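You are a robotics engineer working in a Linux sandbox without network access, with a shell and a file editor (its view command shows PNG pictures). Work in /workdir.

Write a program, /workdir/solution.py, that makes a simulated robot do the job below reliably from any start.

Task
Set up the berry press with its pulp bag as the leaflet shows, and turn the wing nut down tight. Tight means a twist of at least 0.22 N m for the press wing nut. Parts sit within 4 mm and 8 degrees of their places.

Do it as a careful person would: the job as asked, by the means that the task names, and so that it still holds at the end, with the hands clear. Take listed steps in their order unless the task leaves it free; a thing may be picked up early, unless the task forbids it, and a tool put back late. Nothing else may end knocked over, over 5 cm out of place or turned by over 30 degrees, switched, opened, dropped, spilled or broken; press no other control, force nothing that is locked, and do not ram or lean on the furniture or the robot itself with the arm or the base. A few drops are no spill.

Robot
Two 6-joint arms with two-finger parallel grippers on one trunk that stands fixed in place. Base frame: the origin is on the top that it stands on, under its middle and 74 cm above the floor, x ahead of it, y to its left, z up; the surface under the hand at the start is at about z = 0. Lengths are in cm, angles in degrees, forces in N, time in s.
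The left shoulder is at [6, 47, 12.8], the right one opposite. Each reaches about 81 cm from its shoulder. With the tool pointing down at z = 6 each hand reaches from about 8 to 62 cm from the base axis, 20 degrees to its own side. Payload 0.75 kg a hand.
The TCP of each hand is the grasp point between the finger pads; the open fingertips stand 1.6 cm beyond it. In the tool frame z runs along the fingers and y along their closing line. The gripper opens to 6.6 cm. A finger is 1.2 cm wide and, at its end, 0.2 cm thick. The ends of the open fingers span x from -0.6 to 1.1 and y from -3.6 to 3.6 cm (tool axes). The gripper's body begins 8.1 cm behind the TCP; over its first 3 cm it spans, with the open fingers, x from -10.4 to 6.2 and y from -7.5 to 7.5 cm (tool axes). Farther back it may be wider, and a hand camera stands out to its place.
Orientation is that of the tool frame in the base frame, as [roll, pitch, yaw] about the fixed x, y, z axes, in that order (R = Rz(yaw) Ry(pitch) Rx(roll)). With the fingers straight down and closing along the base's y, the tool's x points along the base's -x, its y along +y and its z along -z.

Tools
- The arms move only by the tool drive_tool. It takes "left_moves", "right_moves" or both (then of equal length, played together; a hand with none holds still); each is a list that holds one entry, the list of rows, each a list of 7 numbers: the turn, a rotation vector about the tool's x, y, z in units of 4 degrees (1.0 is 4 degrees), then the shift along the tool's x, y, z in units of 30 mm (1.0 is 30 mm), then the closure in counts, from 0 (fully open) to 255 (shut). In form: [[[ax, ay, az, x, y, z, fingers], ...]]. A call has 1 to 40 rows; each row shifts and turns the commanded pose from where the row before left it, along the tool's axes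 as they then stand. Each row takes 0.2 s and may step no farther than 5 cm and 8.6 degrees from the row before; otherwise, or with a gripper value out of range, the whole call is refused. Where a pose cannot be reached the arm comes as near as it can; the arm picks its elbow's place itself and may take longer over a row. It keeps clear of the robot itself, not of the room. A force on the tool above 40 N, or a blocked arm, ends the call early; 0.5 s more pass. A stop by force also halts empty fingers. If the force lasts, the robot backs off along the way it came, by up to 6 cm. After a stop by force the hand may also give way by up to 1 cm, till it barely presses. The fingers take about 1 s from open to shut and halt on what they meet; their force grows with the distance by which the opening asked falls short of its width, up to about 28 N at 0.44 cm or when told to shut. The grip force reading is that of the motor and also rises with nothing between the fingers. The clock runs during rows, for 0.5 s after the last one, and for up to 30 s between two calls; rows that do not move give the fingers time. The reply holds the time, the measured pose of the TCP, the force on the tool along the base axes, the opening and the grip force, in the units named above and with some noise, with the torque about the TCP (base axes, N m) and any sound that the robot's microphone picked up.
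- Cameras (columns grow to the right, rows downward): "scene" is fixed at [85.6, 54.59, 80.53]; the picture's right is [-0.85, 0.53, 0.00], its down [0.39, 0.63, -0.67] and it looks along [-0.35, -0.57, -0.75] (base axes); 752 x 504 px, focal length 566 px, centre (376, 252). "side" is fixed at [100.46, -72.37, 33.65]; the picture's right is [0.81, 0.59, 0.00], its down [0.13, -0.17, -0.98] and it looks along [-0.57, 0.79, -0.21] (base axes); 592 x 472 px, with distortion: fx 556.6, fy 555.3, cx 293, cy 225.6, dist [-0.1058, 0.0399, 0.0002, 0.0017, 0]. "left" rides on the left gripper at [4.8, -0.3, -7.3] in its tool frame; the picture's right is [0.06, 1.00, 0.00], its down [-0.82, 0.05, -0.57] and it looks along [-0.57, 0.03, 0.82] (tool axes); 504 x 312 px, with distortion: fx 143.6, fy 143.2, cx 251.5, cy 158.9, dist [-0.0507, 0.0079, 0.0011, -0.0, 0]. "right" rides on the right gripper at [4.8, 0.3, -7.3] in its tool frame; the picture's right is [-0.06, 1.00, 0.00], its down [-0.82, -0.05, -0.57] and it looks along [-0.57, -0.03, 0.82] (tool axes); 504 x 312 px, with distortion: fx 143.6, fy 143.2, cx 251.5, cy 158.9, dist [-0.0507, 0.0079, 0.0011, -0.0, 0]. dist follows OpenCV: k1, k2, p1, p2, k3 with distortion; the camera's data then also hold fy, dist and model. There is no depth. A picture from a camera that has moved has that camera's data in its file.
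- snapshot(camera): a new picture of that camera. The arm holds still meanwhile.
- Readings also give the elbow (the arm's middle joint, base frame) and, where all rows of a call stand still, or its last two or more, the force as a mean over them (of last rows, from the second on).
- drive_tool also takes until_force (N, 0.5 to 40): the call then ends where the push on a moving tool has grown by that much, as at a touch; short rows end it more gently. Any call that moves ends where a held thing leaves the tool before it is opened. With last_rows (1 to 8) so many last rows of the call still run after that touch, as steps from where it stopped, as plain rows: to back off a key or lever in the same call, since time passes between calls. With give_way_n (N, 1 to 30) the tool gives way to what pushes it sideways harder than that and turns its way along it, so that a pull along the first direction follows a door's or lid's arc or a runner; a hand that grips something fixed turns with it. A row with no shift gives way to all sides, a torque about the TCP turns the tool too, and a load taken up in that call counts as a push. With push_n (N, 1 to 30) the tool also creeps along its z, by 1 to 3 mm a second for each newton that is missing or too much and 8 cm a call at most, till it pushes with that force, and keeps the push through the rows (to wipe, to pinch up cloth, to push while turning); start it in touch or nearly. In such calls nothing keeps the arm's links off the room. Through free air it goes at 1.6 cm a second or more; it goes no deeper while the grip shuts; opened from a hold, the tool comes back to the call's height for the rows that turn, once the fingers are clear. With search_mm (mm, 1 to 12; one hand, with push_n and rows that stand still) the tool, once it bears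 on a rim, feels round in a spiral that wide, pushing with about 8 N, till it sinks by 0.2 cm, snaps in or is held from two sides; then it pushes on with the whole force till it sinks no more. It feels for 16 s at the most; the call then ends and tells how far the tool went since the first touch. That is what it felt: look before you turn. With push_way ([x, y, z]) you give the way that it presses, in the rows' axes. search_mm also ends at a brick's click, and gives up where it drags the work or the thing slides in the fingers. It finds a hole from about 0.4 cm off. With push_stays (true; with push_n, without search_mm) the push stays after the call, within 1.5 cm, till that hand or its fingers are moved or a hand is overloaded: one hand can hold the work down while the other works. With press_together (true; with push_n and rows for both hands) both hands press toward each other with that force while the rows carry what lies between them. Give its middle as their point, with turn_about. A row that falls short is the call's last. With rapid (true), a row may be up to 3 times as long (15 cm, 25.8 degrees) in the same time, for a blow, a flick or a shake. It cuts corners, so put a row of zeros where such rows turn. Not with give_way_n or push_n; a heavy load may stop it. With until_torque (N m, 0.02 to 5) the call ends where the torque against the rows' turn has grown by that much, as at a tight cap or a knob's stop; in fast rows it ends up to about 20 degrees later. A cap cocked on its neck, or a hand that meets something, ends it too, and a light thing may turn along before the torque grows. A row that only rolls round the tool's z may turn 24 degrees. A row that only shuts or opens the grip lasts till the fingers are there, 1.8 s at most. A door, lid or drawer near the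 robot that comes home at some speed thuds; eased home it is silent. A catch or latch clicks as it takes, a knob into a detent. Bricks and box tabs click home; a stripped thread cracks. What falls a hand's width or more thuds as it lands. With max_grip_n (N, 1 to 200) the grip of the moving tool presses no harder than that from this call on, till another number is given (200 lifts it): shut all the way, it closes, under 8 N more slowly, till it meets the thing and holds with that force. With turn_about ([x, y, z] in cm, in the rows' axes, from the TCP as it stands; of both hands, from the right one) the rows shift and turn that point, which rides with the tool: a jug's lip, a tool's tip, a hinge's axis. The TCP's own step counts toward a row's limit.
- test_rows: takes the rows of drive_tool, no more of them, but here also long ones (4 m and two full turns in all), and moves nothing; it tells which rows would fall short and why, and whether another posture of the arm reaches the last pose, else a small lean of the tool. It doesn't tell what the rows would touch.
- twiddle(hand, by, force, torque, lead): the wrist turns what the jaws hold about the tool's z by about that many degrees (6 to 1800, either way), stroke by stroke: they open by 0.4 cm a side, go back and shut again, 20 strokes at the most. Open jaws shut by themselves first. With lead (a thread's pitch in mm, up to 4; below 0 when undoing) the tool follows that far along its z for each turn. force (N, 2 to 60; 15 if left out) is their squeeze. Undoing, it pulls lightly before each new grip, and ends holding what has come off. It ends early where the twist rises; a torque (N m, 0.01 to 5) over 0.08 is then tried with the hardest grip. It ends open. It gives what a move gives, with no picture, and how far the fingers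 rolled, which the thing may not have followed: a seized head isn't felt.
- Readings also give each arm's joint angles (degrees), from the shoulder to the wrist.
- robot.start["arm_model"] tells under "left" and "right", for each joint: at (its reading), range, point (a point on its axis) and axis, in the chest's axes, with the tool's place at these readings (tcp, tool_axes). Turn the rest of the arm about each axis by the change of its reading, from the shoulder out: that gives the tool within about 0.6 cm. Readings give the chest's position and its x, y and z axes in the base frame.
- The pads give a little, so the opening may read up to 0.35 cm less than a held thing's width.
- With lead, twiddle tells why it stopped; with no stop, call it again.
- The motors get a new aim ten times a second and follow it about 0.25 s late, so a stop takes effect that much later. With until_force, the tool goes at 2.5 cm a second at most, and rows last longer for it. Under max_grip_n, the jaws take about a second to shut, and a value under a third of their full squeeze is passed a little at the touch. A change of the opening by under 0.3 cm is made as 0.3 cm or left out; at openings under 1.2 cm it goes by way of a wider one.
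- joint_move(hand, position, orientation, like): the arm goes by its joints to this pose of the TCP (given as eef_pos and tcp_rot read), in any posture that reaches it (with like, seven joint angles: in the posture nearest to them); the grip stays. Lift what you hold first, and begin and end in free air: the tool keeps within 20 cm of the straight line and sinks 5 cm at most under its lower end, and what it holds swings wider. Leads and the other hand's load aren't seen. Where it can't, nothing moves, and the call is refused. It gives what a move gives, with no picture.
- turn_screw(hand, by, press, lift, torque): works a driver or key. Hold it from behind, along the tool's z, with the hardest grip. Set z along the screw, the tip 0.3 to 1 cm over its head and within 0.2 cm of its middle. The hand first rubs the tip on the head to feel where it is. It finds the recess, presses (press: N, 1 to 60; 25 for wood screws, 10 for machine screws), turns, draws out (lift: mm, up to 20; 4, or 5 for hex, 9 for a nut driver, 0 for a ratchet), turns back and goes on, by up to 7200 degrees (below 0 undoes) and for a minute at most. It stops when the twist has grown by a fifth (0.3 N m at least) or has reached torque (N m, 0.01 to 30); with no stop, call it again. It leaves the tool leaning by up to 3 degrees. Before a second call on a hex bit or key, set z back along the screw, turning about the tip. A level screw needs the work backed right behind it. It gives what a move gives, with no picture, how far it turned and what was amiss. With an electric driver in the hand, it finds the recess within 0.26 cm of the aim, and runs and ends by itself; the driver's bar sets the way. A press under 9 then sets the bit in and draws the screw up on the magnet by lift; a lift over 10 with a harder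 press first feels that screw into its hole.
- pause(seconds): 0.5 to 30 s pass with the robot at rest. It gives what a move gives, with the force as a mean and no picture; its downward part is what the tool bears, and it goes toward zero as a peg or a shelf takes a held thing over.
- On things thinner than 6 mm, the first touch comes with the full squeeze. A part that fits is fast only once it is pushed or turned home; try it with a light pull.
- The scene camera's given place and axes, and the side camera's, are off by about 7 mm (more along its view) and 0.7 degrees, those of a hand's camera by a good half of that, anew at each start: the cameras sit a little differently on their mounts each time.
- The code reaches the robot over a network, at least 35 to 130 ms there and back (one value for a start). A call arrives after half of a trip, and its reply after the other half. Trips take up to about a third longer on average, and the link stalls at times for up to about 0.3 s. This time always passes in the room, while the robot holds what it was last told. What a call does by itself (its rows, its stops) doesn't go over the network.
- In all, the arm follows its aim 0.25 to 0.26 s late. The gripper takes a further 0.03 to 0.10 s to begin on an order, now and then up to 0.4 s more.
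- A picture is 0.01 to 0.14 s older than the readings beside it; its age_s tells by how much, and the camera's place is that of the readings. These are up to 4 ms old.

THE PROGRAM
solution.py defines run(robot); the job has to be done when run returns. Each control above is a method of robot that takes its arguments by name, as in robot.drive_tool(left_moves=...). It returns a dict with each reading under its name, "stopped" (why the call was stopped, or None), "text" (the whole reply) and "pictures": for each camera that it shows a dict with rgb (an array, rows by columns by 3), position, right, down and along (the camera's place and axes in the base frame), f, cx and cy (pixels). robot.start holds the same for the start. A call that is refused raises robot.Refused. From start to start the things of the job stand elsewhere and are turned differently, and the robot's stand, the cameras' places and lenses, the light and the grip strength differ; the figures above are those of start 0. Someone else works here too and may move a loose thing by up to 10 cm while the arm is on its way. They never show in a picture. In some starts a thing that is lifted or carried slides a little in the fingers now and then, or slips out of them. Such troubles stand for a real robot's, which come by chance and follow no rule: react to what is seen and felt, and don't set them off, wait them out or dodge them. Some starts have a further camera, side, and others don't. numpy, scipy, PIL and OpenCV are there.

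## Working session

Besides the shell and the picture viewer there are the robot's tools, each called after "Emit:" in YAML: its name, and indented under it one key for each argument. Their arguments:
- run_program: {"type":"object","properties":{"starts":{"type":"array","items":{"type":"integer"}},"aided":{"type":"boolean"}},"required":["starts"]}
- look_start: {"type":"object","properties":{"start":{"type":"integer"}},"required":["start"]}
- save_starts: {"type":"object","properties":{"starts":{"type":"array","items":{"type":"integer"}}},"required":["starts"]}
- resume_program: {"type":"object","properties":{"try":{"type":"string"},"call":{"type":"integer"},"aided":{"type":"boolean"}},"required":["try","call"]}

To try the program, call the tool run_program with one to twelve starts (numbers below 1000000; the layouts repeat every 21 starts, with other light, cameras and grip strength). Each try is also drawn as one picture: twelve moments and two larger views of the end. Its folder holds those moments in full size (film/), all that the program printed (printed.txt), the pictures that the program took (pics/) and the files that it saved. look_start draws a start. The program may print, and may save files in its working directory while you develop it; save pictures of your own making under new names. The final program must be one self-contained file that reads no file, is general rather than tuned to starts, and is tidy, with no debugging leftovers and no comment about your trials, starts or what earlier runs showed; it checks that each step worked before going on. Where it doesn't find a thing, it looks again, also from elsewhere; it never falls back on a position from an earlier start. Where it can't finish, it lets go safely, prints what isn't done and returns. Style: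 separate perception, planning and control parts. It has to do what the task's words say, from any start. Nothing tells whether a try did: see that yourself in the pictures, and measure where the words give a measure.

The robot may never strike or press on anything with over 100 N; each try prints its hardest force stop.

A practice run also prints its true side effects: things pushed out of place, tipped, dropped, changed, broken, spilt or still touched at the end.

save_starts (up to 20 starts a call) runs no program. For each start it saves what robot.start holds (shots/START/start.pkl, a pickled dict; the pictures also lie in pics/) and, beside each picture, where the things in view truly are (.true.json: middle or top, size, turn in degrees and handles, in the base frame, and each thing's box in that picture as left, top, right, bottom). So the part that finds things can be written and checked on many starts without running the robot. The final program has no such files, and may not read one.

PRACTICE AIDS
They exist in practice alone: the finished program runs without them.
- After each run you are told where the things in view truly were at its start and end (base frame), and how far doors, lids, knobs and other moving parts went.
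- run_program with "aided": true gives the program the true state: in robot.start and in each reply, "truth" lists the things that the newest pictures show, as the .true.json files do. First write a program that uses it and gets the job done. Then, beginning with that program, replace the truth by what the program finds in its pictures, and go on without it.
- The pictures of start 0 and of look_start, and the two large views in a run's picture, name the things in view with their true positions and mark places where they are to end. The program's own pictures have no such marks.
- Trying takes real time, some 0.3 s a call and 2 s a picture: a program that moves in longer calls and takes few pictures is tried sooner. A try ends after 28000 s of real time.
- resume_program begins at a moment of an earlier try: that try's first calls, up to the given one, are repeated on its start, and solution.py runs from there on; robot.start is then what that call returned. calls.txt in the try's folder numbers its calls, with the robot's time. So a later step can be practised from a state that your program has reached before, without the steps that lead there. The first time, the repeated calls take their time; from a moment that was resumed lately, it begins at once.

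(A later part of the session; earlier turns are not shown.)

View /workdir/tmp/a.png

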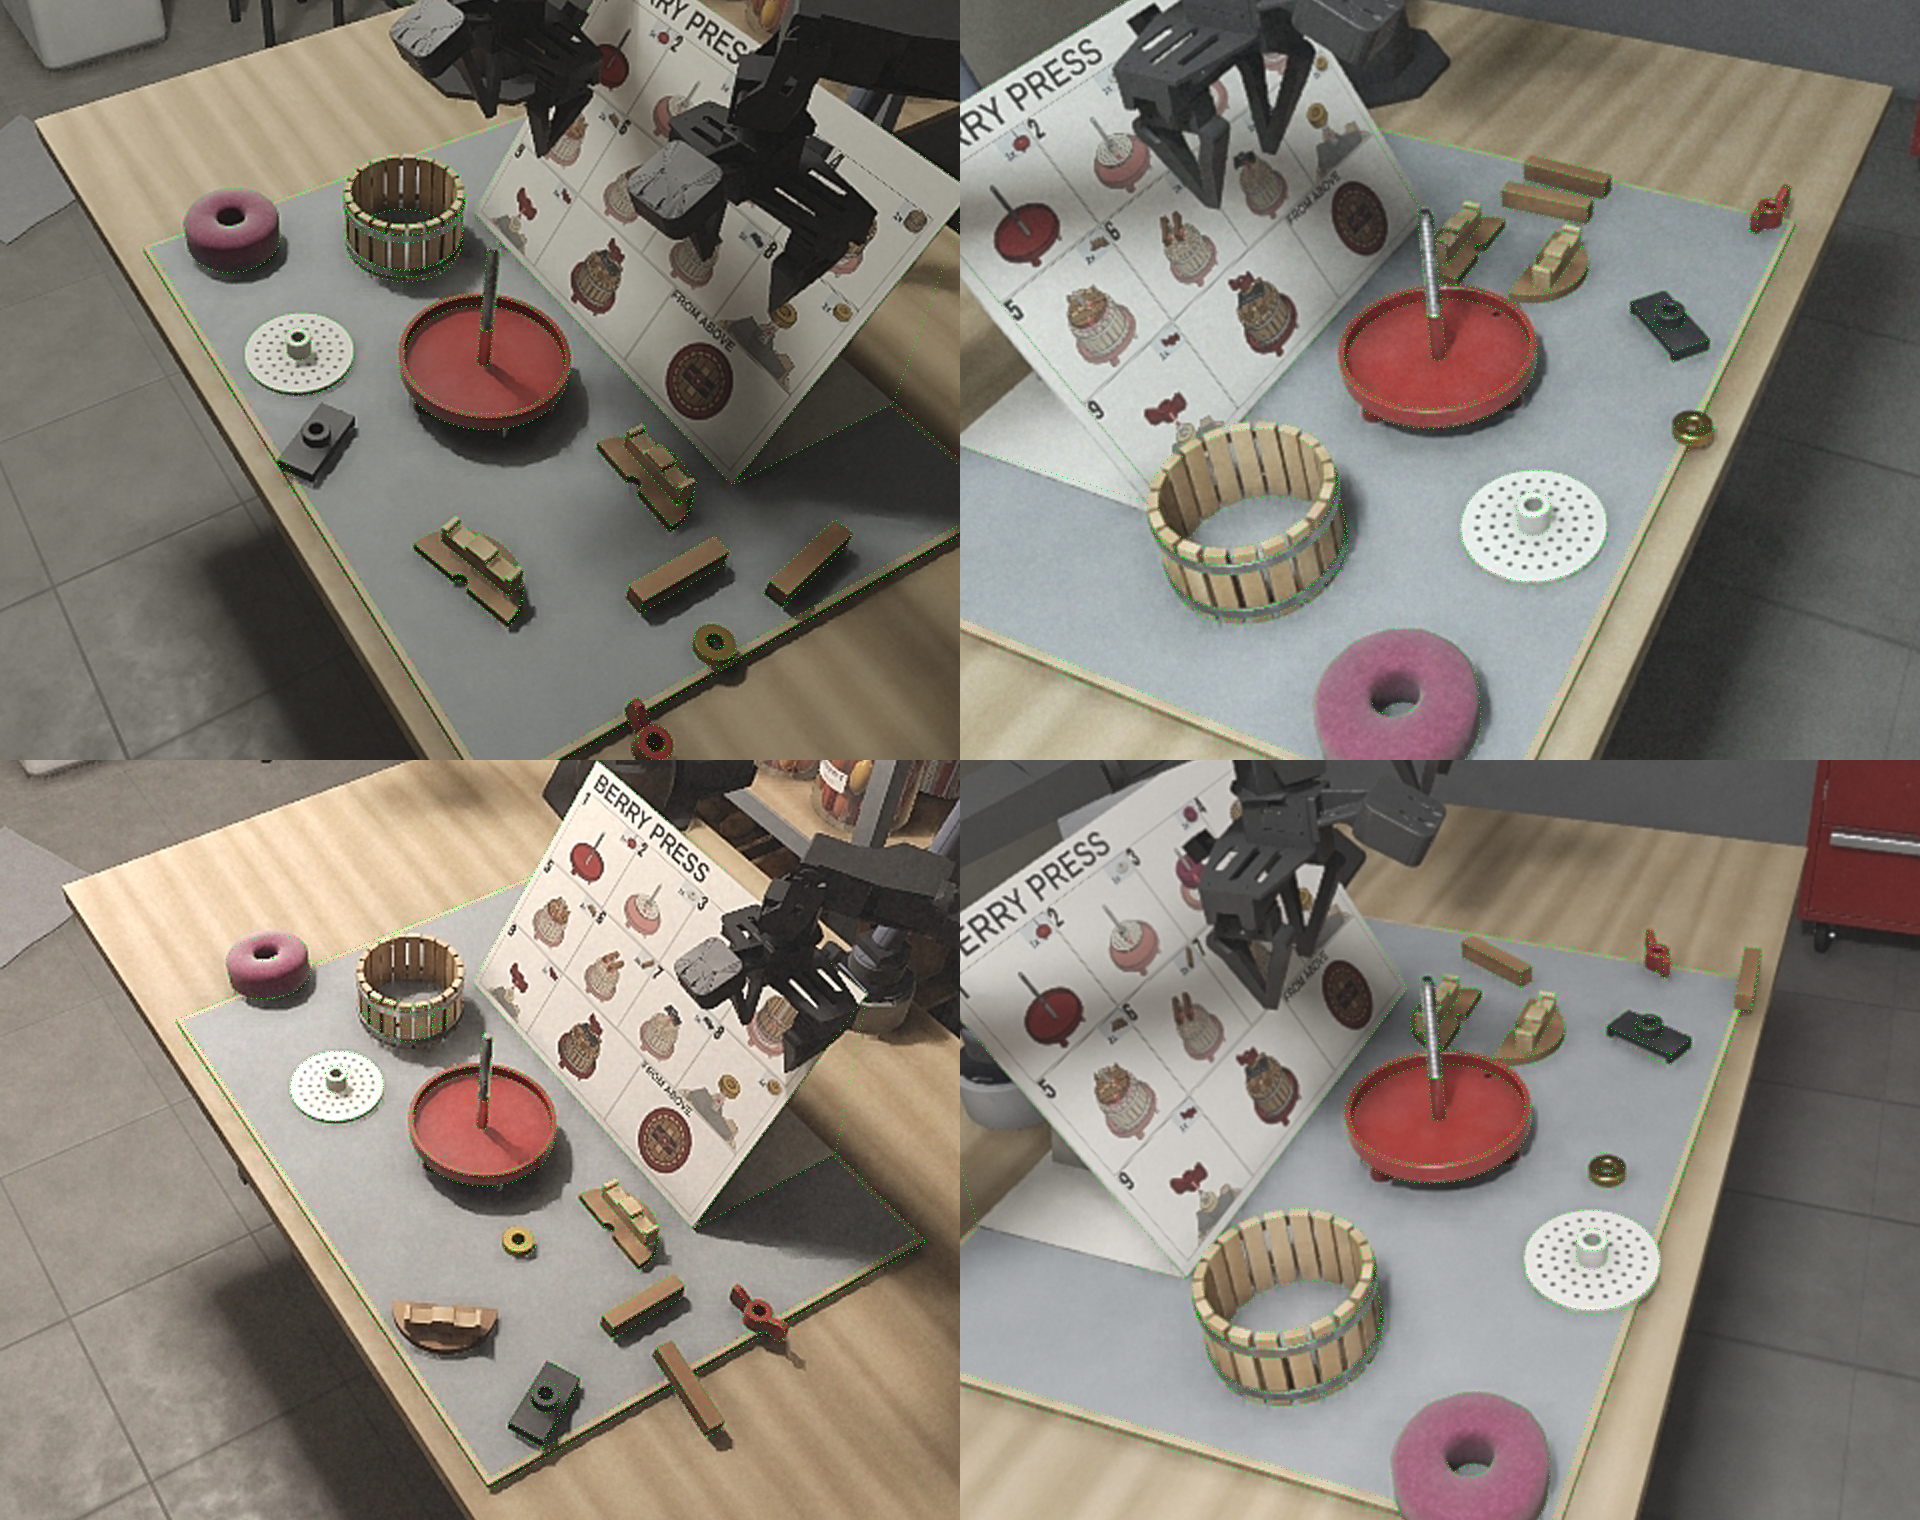

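```bash
cd /workdir && ls -la . src old runs && wc -l src/*.py && cat src/a0_geometry.py
```

```text
.:
total 76
drwxr-xr-x  9 agent agent 4096 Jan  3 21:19 .
drwxr-xr-x 22 root  root  4096 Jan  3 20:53 ..
-rw-r--r--  1 agent agent 2028 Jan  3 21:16 dev.py
-rw-r--r--  1 agent agent 1047 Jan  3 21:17 ed.py
-rw-r--r--  1 agent agent  856 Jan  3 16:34 logger.py
-rw-r--r--  1 agent agent  623 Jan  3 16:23 mont.py
drwxr-xr-x  3 agent agent 4096 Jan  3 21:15 old
drwxr-xr-x  2 agent agent 4096 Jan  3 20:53 pics
drwxr-xr-x  9 agent agent 4096 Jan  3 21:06 runs
drwxr-xr-x 42 agent agent 4096 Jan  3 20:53 shots
-rw-r--r--  1 agent agent 7189 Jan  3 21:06 solution.py
drwxr-xr-x  2 agent agent 4096 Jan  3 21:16 src
drwxr-xr-x  3 agent agent 4096 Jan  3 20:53 start0
-rw-r--r--  1 agent agent  665 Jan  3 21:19 t1.py
-rw-r--r--  1 agent agent  482 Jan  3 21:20 t2.py
drwxr-xr-x  2 agent agent 4096 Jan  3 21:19 tmp
-rw-r--r--  1 agent agent 4654 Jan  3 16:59 xlib.py

old:
total 84
drwxr-xr-x 3 agent agent 4096 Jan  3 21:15 .
drwxr-xr-x 9 agent agent 4096 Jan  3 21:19 ..
-rw-r--r-- 1 agent agent 5487 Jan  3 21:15 dev.py
-rw-r--r-- 1 agent agent  792 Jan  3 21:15 ex1.py
-rw-r--r-- 1 agent agent 1679 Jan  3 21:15 ex2.py
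-rw-r--r-- 1 agent agent 1402 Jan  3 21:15 ex3.py
-rw-r--r-- 1 agent agent 1596 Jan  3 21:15 ex4.py
drwxr-xr-x 2 agent agent 4096 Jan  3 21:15 src
-rw-r--r-- 1 agent agent  534 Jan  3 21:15 t1.py
-rw-r--r-- 1 agent agent  634 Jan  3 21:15 t10.py
-rw-r--r-- 1 agent agent 1932 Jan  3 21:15 t11.py
-rw-r--r-- 1 agent agent 1120 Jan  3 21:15 t12.py
-rw-r--r-- 1 agent agent 1594 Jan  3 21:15 t2.py
-rw-r--r-- 1 agent agent 1052 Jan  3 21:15 t3.py
-rw-r--r-- 1 agent agent 1181 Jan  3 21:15 t4.py
-rw-r--r-- 1 agent agent 2493 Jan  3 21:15 t5.py
-rw-r--r-- 1 agent agent 1618 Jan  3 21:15 t6.py
-rw-r--r-- 1 agent agent 1683 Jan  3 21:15 t7.py
-rw-r--r-- 1 agent agent  256 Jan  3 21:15 t8.py
-rw-r--r-- 1 agent agent 1295 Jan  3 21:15 t9.py

runs:
total 36
drwxr-xr-x 9 agent agent 4096 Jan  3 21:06 .
drwxr-xr-x 9 agent agent 4096 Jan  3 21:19 ..
drwxr-xr-x 2 agent agent 4096 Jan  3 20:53 004_start0
drwxr-xr-x 2 agent agent 4096 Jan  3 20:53 005_start0
drwxr-xr-x 2 agent agent 4096 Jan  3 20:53 006_start0
drwxr-xr-x 2 agent agent 4096 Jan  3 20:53 006_start21
drwxr-xr-x 2 agent agent 4096 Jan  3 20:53 006_start42
drwxr-xr-x 2 agent agent 4096 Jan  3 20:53 007_start21
drwxr-xr-x 4 agent agent 4096 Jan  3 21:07 008_start0

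src:
total 64
drwxr-xr-x 2 agent agent  4096 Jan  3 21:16 .
drwxr-xr-x 9 agent agent  4096 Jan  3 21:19 ..
-rw-r--r-- 1 agent agent 11150 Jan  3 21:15 a0_geometry.py
-rw-r--r-- 1 agent agent  4270 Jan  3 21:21 a1_kit.py
-rw-r--r-- 1 agent agent  2528 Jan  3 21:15 b0_belief.py
-rw-r--r-- 1 agent agent 11646 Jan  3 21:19 b1_vision.py
-rw-r--r-- 1 agent agent  7743 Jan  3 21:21 b2_search.py
-rw-r--r-- 1 agent agent  8887 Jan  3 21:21 b3_world.py
  273 src/a0_geometry.py
  101 src/a1_kit.py
   69 src/b0_belief.py
  228 src/b1_vision.py
  141 src/b2_search.py
  185 src/b3_world.py
  997 total
"""Assemble the berry press and tighten its wing nut.

Geometry    poses, the shapes of the kit, the arms' kinematics
Perception  one Kalman filter for arms, cameras and parts, fed by edges in the pictures
Planning    grips and routes that are in reach and keep clear of everything
Control     servoing of the soft joints, and the guarded moves built on it
Task        the leaflet's steps, each one checked and repeated where needed
"""
import itertools
from collections import namedtuple
from functools import lru_cache, reduce

import cv2
import numpy as np
from scipy.spatial.transform import Rotation

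# =============================================================================
# Geometry: poses are 4 x 4 matrices, lengths are cm
# =============================================================================

UP = np.array([0.0, 0.0, 1.0])
DOWN = np.diag([-1.0, 1.0, -1.0])
SAME = np.eye(4)


def rot(axis, degrees):
    c, s = np.cos(np.radians(degrees)), np.sin(np.radians(degrees))
    if axis == "x":
        return np.array([[1, 0, 0], [0, c, -s], [0, s, c]])
    if axis == "y":
        return np.array([[c, 0, s], [0, 1, 0], [-s, 0, c]])
    return np.array([[c, -s, 0], [s, c, 0], [0, 0, 1]])


def pose(position=(0, 0, 0), axes=SAME[:3, :3]):
    T = np.eye(4)
    T[:3, :3], T[:3, 3] = axes, position
    return T


def turn(axis, degrees):
    return pose(axes=rot(axis, degrees))


def flat_pose(x, y, z, yaw=0.0):
    return pose((x, y, z), rot("z", yaw))


def inv(T):
    return pose(-T[:3, :3].T @ T[:3, 3], T[:3, :3].T)


def apply(T, points):
    return np.asarray(points, float) @ T[:3, :3].T + T[:3, 3]


def shifted(T, shift):
    return pose(T[:3, 3] + shift, T[:3, :3])


def exp_rot(vector):
    return cv2.Rodrigues(np.asarray(vector, float))[0]


def log_rot(axes):
    return Rotation.from_matrix(axes).as_rotvec()


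def moved(T, twist):
    """T shifted by twist[:3] and turned about its own origin by twist[3:] (outer axes, rad)."""
    return pose(T[:3, 3] + twist[:3], exp_rot(twist[3:]) @ T[:3, :3])


def twist_between(A, B):
    """The twist that takes pose A to pose B."""
    return np.r_[B[:3, 3] - A[:3, 3], log_rot(B[:3, :3] @ A[:3, :3].T)]


def gap_between(A, B):
    """How far two poses are apart: (cm, degrees)."""
    cosine = (np.sum(A[:3, :3] * B[:3, :3]) - 1) / 2
    return np.linalg.norm(B[:3, 3] - A[:3, 3]), np.degrees(np.arccos(np.clip(cosine, -1, 1)))


def line_between(A, B, step, angle=4.0):
    """Poses on the straight way from A (left out) to B."""
    twist, n = twist_between(A, B), int(np.max(np.divide(gap_between(A, B), (step, angle)))) + 1
    return [moved(A, twist * k / n) for k in range(1, n + 1)]


def swung(T, centre, degrees):
    """T turned about the upright axis through a point."""
    return pose(centre, rot("z", degrees)) @ shifted(T, -np.asarray(centre))


def unit(vectors):
    vectors = np.asarray(vectors, float)
    return vectors / (np.linalg.norm(vectors, axis=-1, keepdims=True) + 1e-12)


def heading(vector):
    return np.degrees(np.arctan2(vector[1], vector[0]))


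def yaw_of(T):
    return heading(T[:3, 0])


def tilt_of(T):
    return np.degrees(np.arccos(np.clip(T[2, 2], -1, 1)))


def wrap(degrees, period=360.0):
    return (degrees + period / 2) % period - period / 2


def lean_axes(towards, lean):
    """Tool axes with the fingers leaning by `lean` from straight down towards a heading."""
    return rot("z", towards) @ rot("y", -lean) @ DOWN


def triangulate(outline):
    """Ear clipping of a simple anticlockwise polygon."""
    def bend(a, b, c):
        return (b[0] - a[0]) * (c[1] - a[1]) - (b[1] - a[1]) * (c[0] - a[0])

    def is_ear(ear):
        a, b, c = (outline[i] for i in ear)
        return bend(a, b, c) > 1e-9 and not any(
            min(bend(a, b, outline[i]), bend(b, c, outline[i]), bend(c, a, outline[i])) > -1e-9
            for i in left if i not in ear)

    left, triangles = list(range(len(outline))), []
    while len(left) > 2:
        triangles.append(next(filter(is_ear, ((left[k - 2], left[k - 1], left[k]) for k in range(len(left))))))
        left.remove(triangles[-1][1])
    return triangles


def outline_distance(outline, u, v):
    """Signed distance of flat points from a polygon."""
    corners = np.asarray(outline, float)
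    su, sv = (np.roll(corners, -1, 0) - corners).T
    du, dv = u[:, None] - corners[:, 0], v[:, None] - corners[:, 1]
    along = np.clip((du * su + dv * sv) / (su * su + sv * sv), 0, 1)
    crossings = (((dv < 0) != (dv < sv)) & ((su * dv > sv * du) == (sv > 0))).sum(1)
    return np.sqrt(((du - along * su) ** 2 + (dv - along * sv) ** 2).min(1)) * (1 - 2 * (crossings % 2))


Solid = namedtuple("Solid", "points faces stuff distance")


def prism(outline, low, high, stuff, place=SAME):
    """An anticlockwise outline in xy, raised from z = low to z = high."""
    def distance(points):
        x, y, z = apply(inv(place), points).T
        side, end = outline_distance(outline, x, y), np.maximum(low - z, z - high)
        return np.hypot(np.maximum(side, 0), np.maximum(end, 0)) + np.minimum(np.maximum(side, end), 0)

    n, caps = len(outline), triangulate(outline)
    faces = [t[::-1] for t in caps] + [tuple(i + n for i in t) for t in caps]
    for i in range(n):
        j = (i + 1) % n
        faces += [(i, j, j + n), (i, j + n, i + n)]
    return Solid(apply(place, [(x, y, z) for z in (low, high) for x, y in outline]), np.array(faces), stuff, distance)


def box(x0, x1, y0, y1, z0, z1, stuff):
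    return prism([(x0, y0), (x1, y0), (x1, y1), (x0, y1)], z0, z1, stuff)


def upright_prism(outline, y0, y1, stuff):
    """An anticlockwise outline in xz, reaching from y = y0 to y = y1."""
    return prism(outline, -y1, -y0, stuff, turn("x", 90))


def turned(profile, stuff, sides=24, place=SAME):
    """A solid of revolution about z from a closed anticlockwise (radius, z) profile."""
    def distance(points):
        x, y, z = apply(inv(place), points).T
        return outline_distance(profile, np.hypot(x, y), z)

    angles = np.arange(sides) * 2 * np.pi / sides
    grow = 1 + (np.pi / sides) ** 2 / 3
    corners = [(grow * r * np.cos(a), grow * r * np.sin(a), z) for r, z in profile for a in angles]
    faces = []
    for i, k in itertools.product(range(len(profile)), range(sides)):
        j = (i + 1) % len(profile)
        a, b, c, d = (row * sides + (col % sides if profile[row][0] else 0)
                      for row, col in ((i, k), (i, k + 1), (j, k + 1), (j, k)))
        faces += [t for t in ((a, b, c), (a, c, d)) if len(set(t)) == 3]
    return Solid(apply(place, corners), np.array(faces), stuff, distance)


def tube(inner, outer, low, high, stuff, sides=24, place=SAME):
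    return turned([(inner, low), (outer, low), (outer, high), (inner, high)], stuff, sides, place)


class Mesh:
    """Solids as triangles, with the edges that a picture can show and points spread over the skin."""

    def __init__(self, *solids, smooth=False):
        self.solids = solids
        starts = np.cumsum([0] + [len(s.points) for s in solids])
        self.points = np.vstack([s.points for s in solids])
        self.faces = np.vstack([s.faces + k for s, k in zip(solids, starts)])
        self.stuff = np.concatenate([[s.stuff] * len(s.faces) for s in solids])
        a, b, c = self.points[self.faces].transpose(1, 0, 2)
        spans = np.cross(b - a, c - a)
        self.normals = unit(spans)
        self.offsets = (self.normals * a).sum(1)
        face_of = {(t[k - 1], t[k]): i for i, t in enumerate(self.faces.tolist()) for k in range(3)}
        edges = np.array([(i, j, f, face_of[j, i]) for (i, j), f in face_of.items() if i < j and (j, i) in face_of])
        bend = (self.normals[edges[:, 2]] * self.normals[edges[:, 3]]).sum(1)
        self.edges = edges[bend < 0.9999]
        self.sharp = bend[bend < 0.9999] < (-1 if smooth else 0.78)
        self.centre = (self.points.min(0) + self.points.max(0)) / 2
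        self.half = self.points.max(0) - self.centre
        self.radius = np.linalg.norm(self.points - self.centre, axis=1).max()
        area = np.cumsum(np.linalg.norm(spans, axis=1))
        self.skin_faces = np.searchsorted(area, (np.arange(300) + 0.5) / 300 * area[-1])
        shares = np.random.default_rng(0).dirichlet([1, 1, 1], 300)
        self.skin = (self.points[self.faces[self.skin_faces]] * shares[:, :, None]).sum(1)

    def distance(self, points):
        """Signed distance of points in the mesh's axes; a lower bound for those over 2.5 cm away."""
        result = np.linalg.norm(np.maximum(np.abs(points - self.centre) - self.half, 0), axis=1)
        near = result < 2.5
        if near.any():
            result[near] = np.min([solid.distance(points[near]) for solid in self.solids], 0)
        return result


class Linkage:
    """An arm's kinematics. Joints in degrees: waist, shoulder, elbow, forearm roll, wrist, hand roll."""

    UPPER, FOREARM, HAND = np.array([6.0, 0.0, 30.0]), 30.0, 20.0
    TOOL = pose((HAND, 0, 0), rot("y", 90))
    LOW = np.array([-170, -70, 20, -168, 12, -168])
    HIGH = np.array([170, 66, 165, 168, 122, 168])

    def __init__(self, shoulder):
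        self.shoulder = np.asarray(shoulder, float)

    def links(self, q):
        return [pose(self.shoulder, rot("z", q[0])), turn("y", q[1]), pose(self.UPPER, rot("y", q[2] - 90)),
                pose((self.FOREARM, 0, 0), rot("x", q[3])), turn("y", q[4]), turn("x", q[5]) @ self.TOOL]

    def forward(self, q):
        return reduce(np.matmul, self.links(q))

    def inverse(self, T):
        """Joints for a tool pose or an array of them; beyond reach the arm comes out stretched."""
        x, y, z = np.moveaxis(T[..., :3, 3] - self.HAND * T[..., :3, 2] - self.shoulder, -1, 0)
        upper, crank = np.linalg.norm(self.UPPER), np.arctan2(self.UPPER[0], self.UPPER[2])
        cosine = (x * x + y * y + z * z - upper ** 2 - self.FOREARM ** 2) / (2 * upper * self.FOREARM)
        bend, waist = np.arccos(np.clip(cosine, -1, 1)), np.arctan2(y, x)
        rise = np.arctan2(z, np.hypot(x, y)) + np.arctan2(np.sin(bend), upper / self.FOREARM + np.cos(bend))
        cw, sw, cp, sp = np.cos(waist), np.sin(waist), np.cos(bend - rise), np.sin(bend - rise)
        forearm = np.stack([cw * cp, sw * cp, -sp, -sw, cw, 0 * cw, cw * sp, sw * sp, cp], -1)
        M = forearm.reshape(x.shape + (3, 3)) @ T[..., :3, :3] @ self.TOOL[:3, :3].T
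        return np.degrees(np.stack([waist, np.pi / 2 - crank - rise, bend + crank,
                                    np.arctan2(M[..., 1, 0], -M[..., 2, 0]), np.arccos(np.clip(M[..., 0, 0], -1, 1)),
                                    np.arctan2(M[..., 0, 1], M[..., 0, 2])], -1))

    def allows(self, q, margin=0.0):
        return ((q >= self.LOW + margin) & (q <= self.HIGH - margin)).all(-1)

    def strain(self, q):
        """A cost for postures: it grows towards the joints' ends and is infinite close to them."""
        room = np.minimum(q - self.LOW, self.HIGH - q)
        cost = (np.maximum(1 - room / [20, 20, 35, 80, 25, 40], 0) ** 2).sum(-1) + np.abs(q[..., 3]) / 400
        return np.where((room > [2, 3, 8, 6, 3, 6]).all(-1), cost, np.inf)
```

```bash
cd /workdir && cat src/a1_kit.py src/b0_belief.py
```

```text
# =============================================================================
# Geometry: the shapes of the kit and of the hands
# =============================================================================

RED, PINK, WHITE, BLACK, BRASS, BROWN, PINE, STEEL, MAT, PAPER, TABLE = range(11)

BOARD_TOP = 0.9
PAN_FLOOR, ROD_TOP, ROD_RADIUS = 2.8, 16.8, 0.56
WIDEST = 6.6


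def base_mesh():
    pan = turned([(0, 2.35), (7.88, 2.35), (7.88, 4.0), (7.43, 4.0), (7.43, PAN_FLOOR), (0, PAN_FLOOR)], RED, 48)
    return Mesh(pan, tube(0, ROD_RADIUS, PAN_FLOOR, 7.3, RED, 16), tube(0, ROD_RADIUS, 7.3, ROD_TOP, STEEL, 16))


def grate_mesh():
    return Mesh(turned([(0.66, 0), (5.25, 0), (5.25, 0.53), (1.2, 0.53), (1.2, 2.55), (0.66, 2.55)], WHITE, 36))


def bag_mesh():
    upper = [(4.93, 3.3), (4.7, 3.75), (4.1, 4.0), (2.1, 4.0), (1.58, 3.75), (1.42, 3.2)]
    return Mesh(turned(upper + [(r, 4 - z) for r, z in upper[::-1]], PINK, 28), smooth=True)


def drum_mesh():
    return Mesh(tube(5.42, 6.14, 0, 6.98, PINE, 40), *(tube(6.14, 6.24, z, z + 0.9, STEEL, 40) for z in (0.75, 5.35)))


def plate_mesh():
    def arc(radius, n):
        edge = np.arcsin(0.06 / radius)
        return [(radius * np.cos(t), radius * np.sin(t)) for t in np.linspace(edge, np.pi - edge, n)]

    half = [(3.69, 0.98), (3.69, 3.17), (3.12, 3.17), (3.12, 2.58), (1.07, 2.58), (1.07, 3.17)]
    batten = upright_prism(half + [(-x, z) for x, z in half[::-1]], 1.8, 3.39, PINE)
    return Mesh(prism(arc(5.2, 19) + arc(0.75, 7)[::-1], 0, 0.98, BROWN), batten)


def block_mesh():
    return Mesh(box(-0.88, 0.88, -4.49, 4.49, 0, 1.98, BROWN))


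def yoke_mesh():
    return Mesh(box(-3.79, 3.79, -1.79, 1.79, 0, 1.25, BLACK), tube(0.68, 1.28, 1.25, 2.45, BLACK))


def ring_mesh():
    return Mesh(tube(0.68, 1.58, 0, 1.0, BRASS))


def nut_mesh():
    wing = [(1.1, 0.3), (2.85, 0.3), (3.27, 0.72), (3.27, 2.55), (2.65, 2.78), (1.1, 1.85)]
    return Mesh(tube(0.65, 1.28, 0, 1.98, RED), upright_prism(wing, -0.38, 0.38, RED),
                upright_prism([(-x, z) for x, z in wing[::-1]], -0.38, 0.38, RED))


def board_mesh():
    return Mesh(box(-34, 34, -26.5, 26.5, -BOARD_TOP, 0, PINE), box(-33.45, 33.45, -25.95, 25.95, -0.5, 0.01, MAT))


def leaflet_mesh():
    return Mesh(prism([(-9.6, 0), (9.65, 0), (5.3, 26.55)], -21.05, 21.05, PAPER, turn("z", 90) @ turn("x", 90)))


# period: the turn about z after which a part looks the same (0: it is round).
# rests: the ways it can lie on the table, upright first.
Kind = namedtuple("Kind", "name mesh period rests")
SIDEWAYS, OVERTURNED = turn("x", 90), turn("x", 180)
BOARD = Kind("board", board_mesh(), 180, [SAME])
LEAFLET = Kind("leaflet", leaflet_mesh(), 360, [SAME])
BASE = Kind("base", base_mesh(), 0, [SAME])
GRATE = Kind("grate", grate_mesh(), 0, [SAME])
BAG = Kind("bag", bag_mesh(), 0, [SAME])
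DRUM = Kind("drum", drum_mesh(), 0, [SAME])
PLATE = Kind("plate", plate_mesh(), 360, [SAME])
BLOCK = Kind("block", block_mesh(), 180, [SAME])
YOKE = Kind("yoke", yoke_mesh(), 180, [SAME, SIDEWAYS])
RING = Kind("ring", ring_mesh(), 0, [SAME, SIDEWAYS])
NUT = Kind("nut", nut_mesh(), 180, [SAME, SIDEWAYS, turn("y", 15) @ SIDEWAYS, turn("y", -15) @ SIDEWAYS])

FINGER_TIP = np.array([(-0.21, -0.02, 1.6), (0.81, -0.02, 1.6), (0.81, 0.01, 1.6), (-0.21, 0.01, 1.6)])
FINGER_ROOT = np.array([(-2.79, 0.69, -5.5), (1.83, 0.7, -4.3), (1.83, 3.08, -4.3), (-2.79, 3.38, -5.5)])


def finger_meshes(side):
    """A finger's wedge and its knuckle in the tool's axes, the tip's inner face at y = 0."""
    wedge = Solid(np.vstack([FINGER_TIP, FINGER_ROOT]), box(0, 1, 0, 1, 0, 1, BLACK).faces[:, ::-1], BLACK, None)
    knuckle = [tube(0, 1.1, 0.55, 2.7, BLACK, 12, pose((1.65, 0, -4.75), rot("x", -90))),
               box(-2.9, 1.9, 0.55, 3.5, -8.1, -4.0, BLACK)]
    return [Mesh(*(s._replace(points=s.points * [1, side, 1], faces=s.faces[:, ::side]) for s in solids))
            for solids in ([wedge], knuckle)]


FINGERS = {side: finger_meshes(side) for side in (1, -1)}
PALM = Mesh(box(-2.5, 2.5, -7.5, 7.5, -11, -8.1, BLACK), box(-10.4, -2.5, -3, 3, -12, -6, BLACK),
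            box(-3.5, 3.5, -3.5, 3.5, -22, -11, BLACK))
FOREARM = Mesh(box(-3, 30, -3, 3, -3, 3, BLACK))
UPPER_ARM = Mesh(box(-3, 3, -3.5, 3.5, -3, 33, BLACK))


# =============================================================================
# Perception: the Kalman filter
# =============================================================================

def spread(shift=0.0, angle=0.0):
    """Covariance of a twist from its standard deviations (cm and degrees, one each or one an axis)."""
    return np.diag(np.r_[np.broadcast_to(shift, 3), np.radians(np.broadcast_to(angle, 3))] ** 2)


class Unknown:
    """A pose that is being estimated. A chain is a list of these and of plain poses, to be multiplied."""

    def __init__(self, T, slot):
        self.T, self.slot = T, slot


def pose_of(chain):
    return reduce(np.matmul, [link.T if isinstance(link, Unknown) else link for link in chain])


class Belief:
    """All unknown poses and their joint covariance."""

    def __init__(self):
        self.unknowns, self.P = [], np.zeros((0, 0))

    def add(self, T, covariance):
        unknown = Unknown(T, slice(len(self.P), len(self.P) + 6))
        self.unknowns.append(unknown)
        self.P = np.pad(self.P, (0, 6))
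        self.loosen(unknown, covariance)
        return unknown

    def loosen(self, unknown, covariance, keep=1.0):
        self.P[unknown.slot] *= keep
        self.P[:, unknown.slot] *= keep
        self.P[unknown.slot, unknown.slot] += covariance

    def reset(self, unknown, T, covariance):
        unknown.T = T
        self.loosen(unknown, covariance, keep=0.0)

    def fade(self, unknown, covariance, keep):
        """Forget a part of a small correction that holds only where it was learned."""
        unknown.T = moved(SAME, keep * twist_between(SAME, unknown.T))
        self.loosen(unknown, (1 - keep ** 2) * covariance, keep)

    def saved(self):
        return [unknown.T for unknown in self.unknowns], self.P.copy()

    def restore(self, state):
        for unknown, T in zip(self.unknowns, state[0]):
            unknown.T = T
        self.P = state[1].copy()

    def sensitivity(self, chain):
        """How the end of a chain moves (a twist about the base's origin) with each unknown."""
        A, outer = np.zeros((6, len(self.P))), SAME
        for link in chain:
            inner = outer @ pose_of([link])
            if isinstance(link, Unknown):
                x, y, z = inner[:3, 3]
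                block = A[:, link.slot]
                block[:3, :3] = block[3:, 3:] = outer[:3, :3]
                block[:3, 3:] = np.array([[0, -z, y], [z, 0, -x], [-y, x, 0]]) @ outer[:3, :3]
            outer = inner
        return A
```

```bash
cd /workdir && cat src/b1_vision.py
```

```text
# =============================================================================
# Perception: pictures, colours and edges
# =============================================================================

# For each stuff, against the board's colour: the ends of its range in (log R/G, log G/B), the
# scatter about that range, and its least and greatest log brightness.
TINTS = np.array([(0.27, 0.02, 0.90, 0.06, 0.040, -9, 9),      # RED
                  (0.15, -0.05, 0.52, -0.18, 0.035, -9, 9),    # PINK
                  (0.01, 0.01, 0.04, 0.05, 0.030, 0.15, 9),    # WHITE
                  (0.01, 0.00, 0.03, 0.01, 0.030, -9, -0.55),  # BLACK
                  (0.10, 0.27, 0.26, 0.58, 0.035, -9, 9),      # BRASS
                  (0.16, 0.14, 0.27, 0.28, 0.025, -9, -0.1),   # BROWN
                  (0.12, 0.14, 0.24, 0.29, 0.025, -9, 9),      # PINE
                  (0.03, 0.02, 0.15, 0.06, 0.040, -9, 9),      # STEEL
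                  (-0.01, -0.01, 0.00, 0.00, 0.018, -9, 0.12),  # MAT
                  (0.03, 0.04, 0.06, 0.06, 0.018, -9, 9),      # PAPER
                  (0.09, 0.14, 0.13, 0.21, 0.018, -0.4, 9)],   # TABLE
                 np.float32)
GLARE = 0.2


def likeness(tints, stuff, leniency=1.0):
    """From 0 to 1: how well colours (brightness and two hues, against the board's) suit a stuff."""
    a0, b0, a1, b1, scatter, darkest, brightest = np.moveaxis(TINTS[stuff], -1, 0)
    light, a, b = tints[..., 0], tints[..., 1] - a0, tints[..., 2] - b0
    da, db = a1 - a0, b1 - b0
    along = np.clip((a * da + b * db) / (da * da + db * db), 0, 1)
    off_hue = ((a - along * da) ** 2 + (b - along * db) ** 2) / (scatter * leniency) ** 2
    off_light = np.maximum(np.maximum(darkest - light, light - brightest), 0) / (0.1 * leniency ** 2)
    return np.maximum(np.exp(-0.5 * (off_hue + off_light ** 2)), (light > GLARE) & (stuff == BRASS))


class Placed:
    """Something whose pose is the product of a chain."""

    def __init__(self, chain):
        self.chain, self.T = chain, pose_of(chain)


class Body(Placed):
    """A mesh in a picture. One that isn't traced only hides what is behind it."""

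    def __init__(self, mesh, chain, traced=True, owner=None):
        super().__init__(chain)
        self.mesh, self.traced, self.owner = mesh, traced, owner


def camera_pose(picture):
    """The camera's given place; its axes are right, down and along."""
    u, _, vt = np.linalg.svd(np.column_stack([picture[axis] for axis in ("right", "down", "along")]))
    return pose(picture["position"], u @ vt)


class View(Placed):
    """One picture with its lens."""

    def __init__(self, picture, chain):
        super().__init__(chain)
        self.rgb = np.asarray(picture["rgb"], np.float32)
        self.focal = np.array([picture["f"], picture.get("fy", picture["f"])])
        self.middle = np.array([picture["cx"], picture["cy"]]) - (0 if "dist" in picture else 0.5)
        self.dist = np.array(picture.get("dist", np.zeros(5)), float)
        self.size = np.array(self.rgb.shape[1::-1])
        r, g, b = cv2.split(np.sqrt(self.rgb + 8))
        self.channels = cv2.merge([(r + 2 * g + b) / 4, 1.2 * (r - g), 0.9 * ((r + g) / 2 - b)])
        r, g, b = cv2.split(np.log(cv2.GaussianBlur(self.rgb, (0, 0), 0.6) + 6))
        self.tints = cv2.merge([(r + g + b) / 3, r - g, g - b])

    def pixels(self, points):
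        """Pixels of base frame points; those behind the camera land far outside the picture."""
        local = (points - self.T[:3, 3]) @ self.T[:3, :3]
        depth = np.maximum(local[..., 2], 1e-2)
        x, y = np.clip(local[..., 0] / depth, -6, 6), np.clip(local[..., 1] / depth, -6, 6)
        x = np.where(local[..., 2] > 0.5, x, 6)
        k1, k2, p1, p2, k3 = self.dist
        r2 = x * x + y * y
        gain = 1 + r2 * (k1 + r2 * (k2 + r2 * k3))
        bent = np.stack([x * gain + 2 * p1 * x * y + p2 * (r2 + 2 * x * x),
                         y * gain + p1 * (r2 + 2 * y * y) + 2 * p2 * x * y], -1)
        return bent * self.focal + self.middle

    def inside(self, pixels, margin=3):
        return ((pixels >= margin) & (pixels <= self.size - 1 - margin)).all(-1)

    def commonest_tint(self, points):
        """The well lit colour that most of these points have, or None if too few show it."""
        pixels = self.pixels(points)
        tints = look_up(self.tints, pixels[None])[0][self.inside(pixels)]
        tints = tints[(np.abs(tints[:, 1:]) < 0.12).all(1) & (tints[:, 0] < np.log(252))]
        if len(tints) < 25:
            return None
        alike = np.linalg.norm(tints[:, None, 1:] - tints[None, :, 1:], axis=2) < 0.015
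        tints = tints[alike[alike.sum(1).argmax()]]
        return np.r_[np.percentile(tints[:, 0], 75), np.median(tints[:, 1:], 0)].astype(np.float32)


def look_up(image, pixels):
    """Bilinear samples of an image at an (n, m, 2) array of pixels."""
    return cv2.remap(image, pixels.astype(np.float32), None, cv2.INTER_LINEAR, borderMode=cv2.BORDER_REPLICATE)


def hidden(eye, points, bodies, slack=0.12):
    """Which points lie behind a body, seen from eye."""
    result = np.zeros(len(points), bool)
    rays = points - eye
    lengths = np.linalg.norm(rays, axis=1)
    ends = rays * (1 - slack / lengths[:, None])
    for body in bodies:
        mesh, axes = body.mesh, body.T[:3, :3]
        middle = apply(body.T, mesh.centre) - eye
        nearest = np.clip(rays @ middle / lengths ** 2, 0, 1)[:, None] * rays - middle
        near = np.flatnonzero(((nearest ** 2).sum(1) < mesh.radius ** 2) & ~result)
        if len(near):
            local_eye = (eye - body.T[:3, 3]) @ axes
            facing = mesh.normals @ local_eye - mesh.offsets > 1e-3
            corners = mesh.points[mesh.faces[facing]] - local_eye
            solver = np.linalg.inv(corners.transpose(0, 2, 1)).astype(np.float32)
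            local = (ends[near] @ axes).astype(np.float32)
            a, b, c = (local @ solver[:, k].T for k in range(3))
            result[near] = ((np.minimum(np.minimum(a, b), c) > 0) & (a + b + c > 1)).any(1)
    return result


class Outline:
    """Points on the edges of one body that one view shows, and what the picture has there."""

    def __init__(self, view, body, bodies, spacing=2.0, most=320):
        self.view, self.body = view, body
        mesh, eye = body.mesh, view.T[:3, 3]
        facing = mesh.normals @ apply(inv(body.T), eye) > mesh.offsets
        one, other = facing[mesh.edges[:, 2]], facing[mesh.edges[:, 3]]
        drawn = (one != other) | (mesh.sharp & one)
        edges = np.where(one[:, None], mesh.edges, mesh.edges[:, [1, 0, 3, 2]])[drawn]
        starts, ends = mesh.points[edges[:, 0]], mesh.points[edges[:, 1]]
        a, b = (unit(apply(body.T, p) - eye) for p in (starts, ends))
        total = np.r_[0, np.cumsum(np.linalg.norm(a - b, axis=1) * view.focal[0])]
        step = max(spacing, total[-1] / most)
        marks = np.arange(step / 2, total[-1], step)
        k = np.searchsorted(total, marks) - 1
        local = starts[k] + ((marks - total[k]) / np.diff(total)[k])[:, None] * (ends - starts)[k]
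        points = apply(body.T, local)
        pixels = view.pixels(points)
        tangents = unit(view.pixels(points + 0.02 * unit(ends - starts)[k] @ body.T[:3, :3].T) - pixels)
        keep = view.inside(pixels)
        keep[keep] = ~hidden(eye, points[keep], bodies)
        self.local, self.pixels, self.tangents = local[keep], pixels[keep], tangents[keep]
        self.rim, self.stuff = (one != other)[drawn][k[keep]], mesh.stuff[edges[k[keep], 2]]
        self.outward = self.tangents[:, ::-1] * [-1, 1]
        self.offsets = self.strengths = self.slopes = None

    def scan(self, reach):
        """Look across each edge point for steps in the picture that have the right colour inside."""
        points = apply(self.body.T, self.local)
        self.pixels = self.view.pixels(points)
        nudged = self.view.pixels(points[:, None] + 0.01 * np.eye(3)) - self.pixels[:, None]
        self.slopes = (nudged * self.outward[:, None]).sum(2) / 0.01
        offsets = np.arange(-reach - 1, reach + 1.01, 0.5)
        line = self.pixels[:, None] + offsets[:, None] * self.outward[:, None]
        colours = sum(look_up(self.view.channels, line + side * self.tangents[:, None]) for side in (-1, 0, 1)) / 3
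        slope = np.linalg.norm(colours[:, 2:] - colours[:, :-2], axis=2)
        before, peak, after = slope[:, :-2], slope[:, 1:-1], slope[:, 2:]
        is_step = (peak >= before) & (peak > after)
        inner = look_up(self.view.tints, line[:, 2:-2] - 1.6 * self.outward[:, None])
        suits = 0.1 + 0.9 * likeness(inner, self.stuff[:, None], 2.2)
        self.offsets = offsets[2:-2] + 0.25 * (before - after) / np.minimum(before - 2 * peak + after, -1e-6) * is_step
        self.strengths = is_step * suits * peak ** 2 / (peak ** 2 + 0.4 ** 2)

    def votes(self, blur):
        """The edge points, how far outside each one the steps lie (pixels), and how much each step counts."""
        points = apply(self.body.T, self.local)
        gaps = self.offsets - ((self.view.pixels(points) - self.pixels) * self.outward).sum(1)[:, None]
        return points, gaps, self.strengths * np.exp(-0.5 * (gaps / blur) ** 2)

    def equations(self, blur):
        """Normal equations for the body's twist against the view; errors common to all points are allowed for."""
        points, gaps, votes = self.votes(blur)
        total = votes.sum(1)
        gaps, weights = (votes * gaps).sum(1) / (total + 1e-9), total / (total + 0.25)
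        J = np.column_stack([self.slopes, np.cross(points, self.slopes), self.rim, self.outward, gaps])
        M = J.T @ (J * weights[:, None]) / (0.8 + 0.5 * blur ** 2)
        common = M[6:9, 6:9] + np.diag(1 / np.square([0.3, 0.15, 0.15]))
        M -= M[:, 6:9] @ np.linalg.solve(common, M[6:9])
        return M[:6, :6], M[:6, 9]

    def support(self):
        """For each point, from 0 to 1: whether the picture has an edge right there."""
        return self.votes(1.0)[2].max(1)


def refresh(placed):
    for item in placed:
        item.T = pose_of(item.chain)


def trace(views, bodies):
    outlines = [Outline(view, body, bodies) for view in views for body in bodies if body.traced]
    return [outline for outline in outlines if len(outline.local) > 4]


def fit(belief, views, bodies, blurs):
    """An iterated Kalman update that draws the bodies' edges onto those in the views, coarse to fine."""
    before, change, outlines = belief.saved()[0], np.zeros(len(belief.P)), []
    refresh(views + bodies)
    for level, blur in enumerate(blurs):
        if level % 2 == 0:
            outlines = trace(views, bodies)
        if not outlines:
            return outlines
        reach = {id(item): belief.sensitivity(item.chain) for o in outlines for item in (o.body, o.view)}
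        A = np.vstack([reach[id(o.body)] - reach[id(o.view)] for o in outlines])
        PA = belief.P @ A.T
        APA, H, g = A @ PA, np.zeros((len(A), len(A))), np.zeros(len(A))
        for outline in outlines:
            outline.scan(np.ceil(2.5 * blur))
        for _ in range(3):
            for k, outline in enumerate(outlines):
                rows = slice(6 * k, 6 * k + 6)
                H[rows, rows], g[rows] = outline.equations(blur)
            gain = PA @ np.linalg.inv(np.eye(len(A)) + H @ APA)
            change += 1.3 * (gain @ (g + H @ (A @ change)) - change)
            for unknown, T in zip(belief.unknowns, before):
                unknown.T = moved(T, change[unknown.slot])
            refresh(views + bodies)
    P = belief.P - gain @ H @ PA.T
    belief.P = (P + P.T) / 2
    return outlines
```

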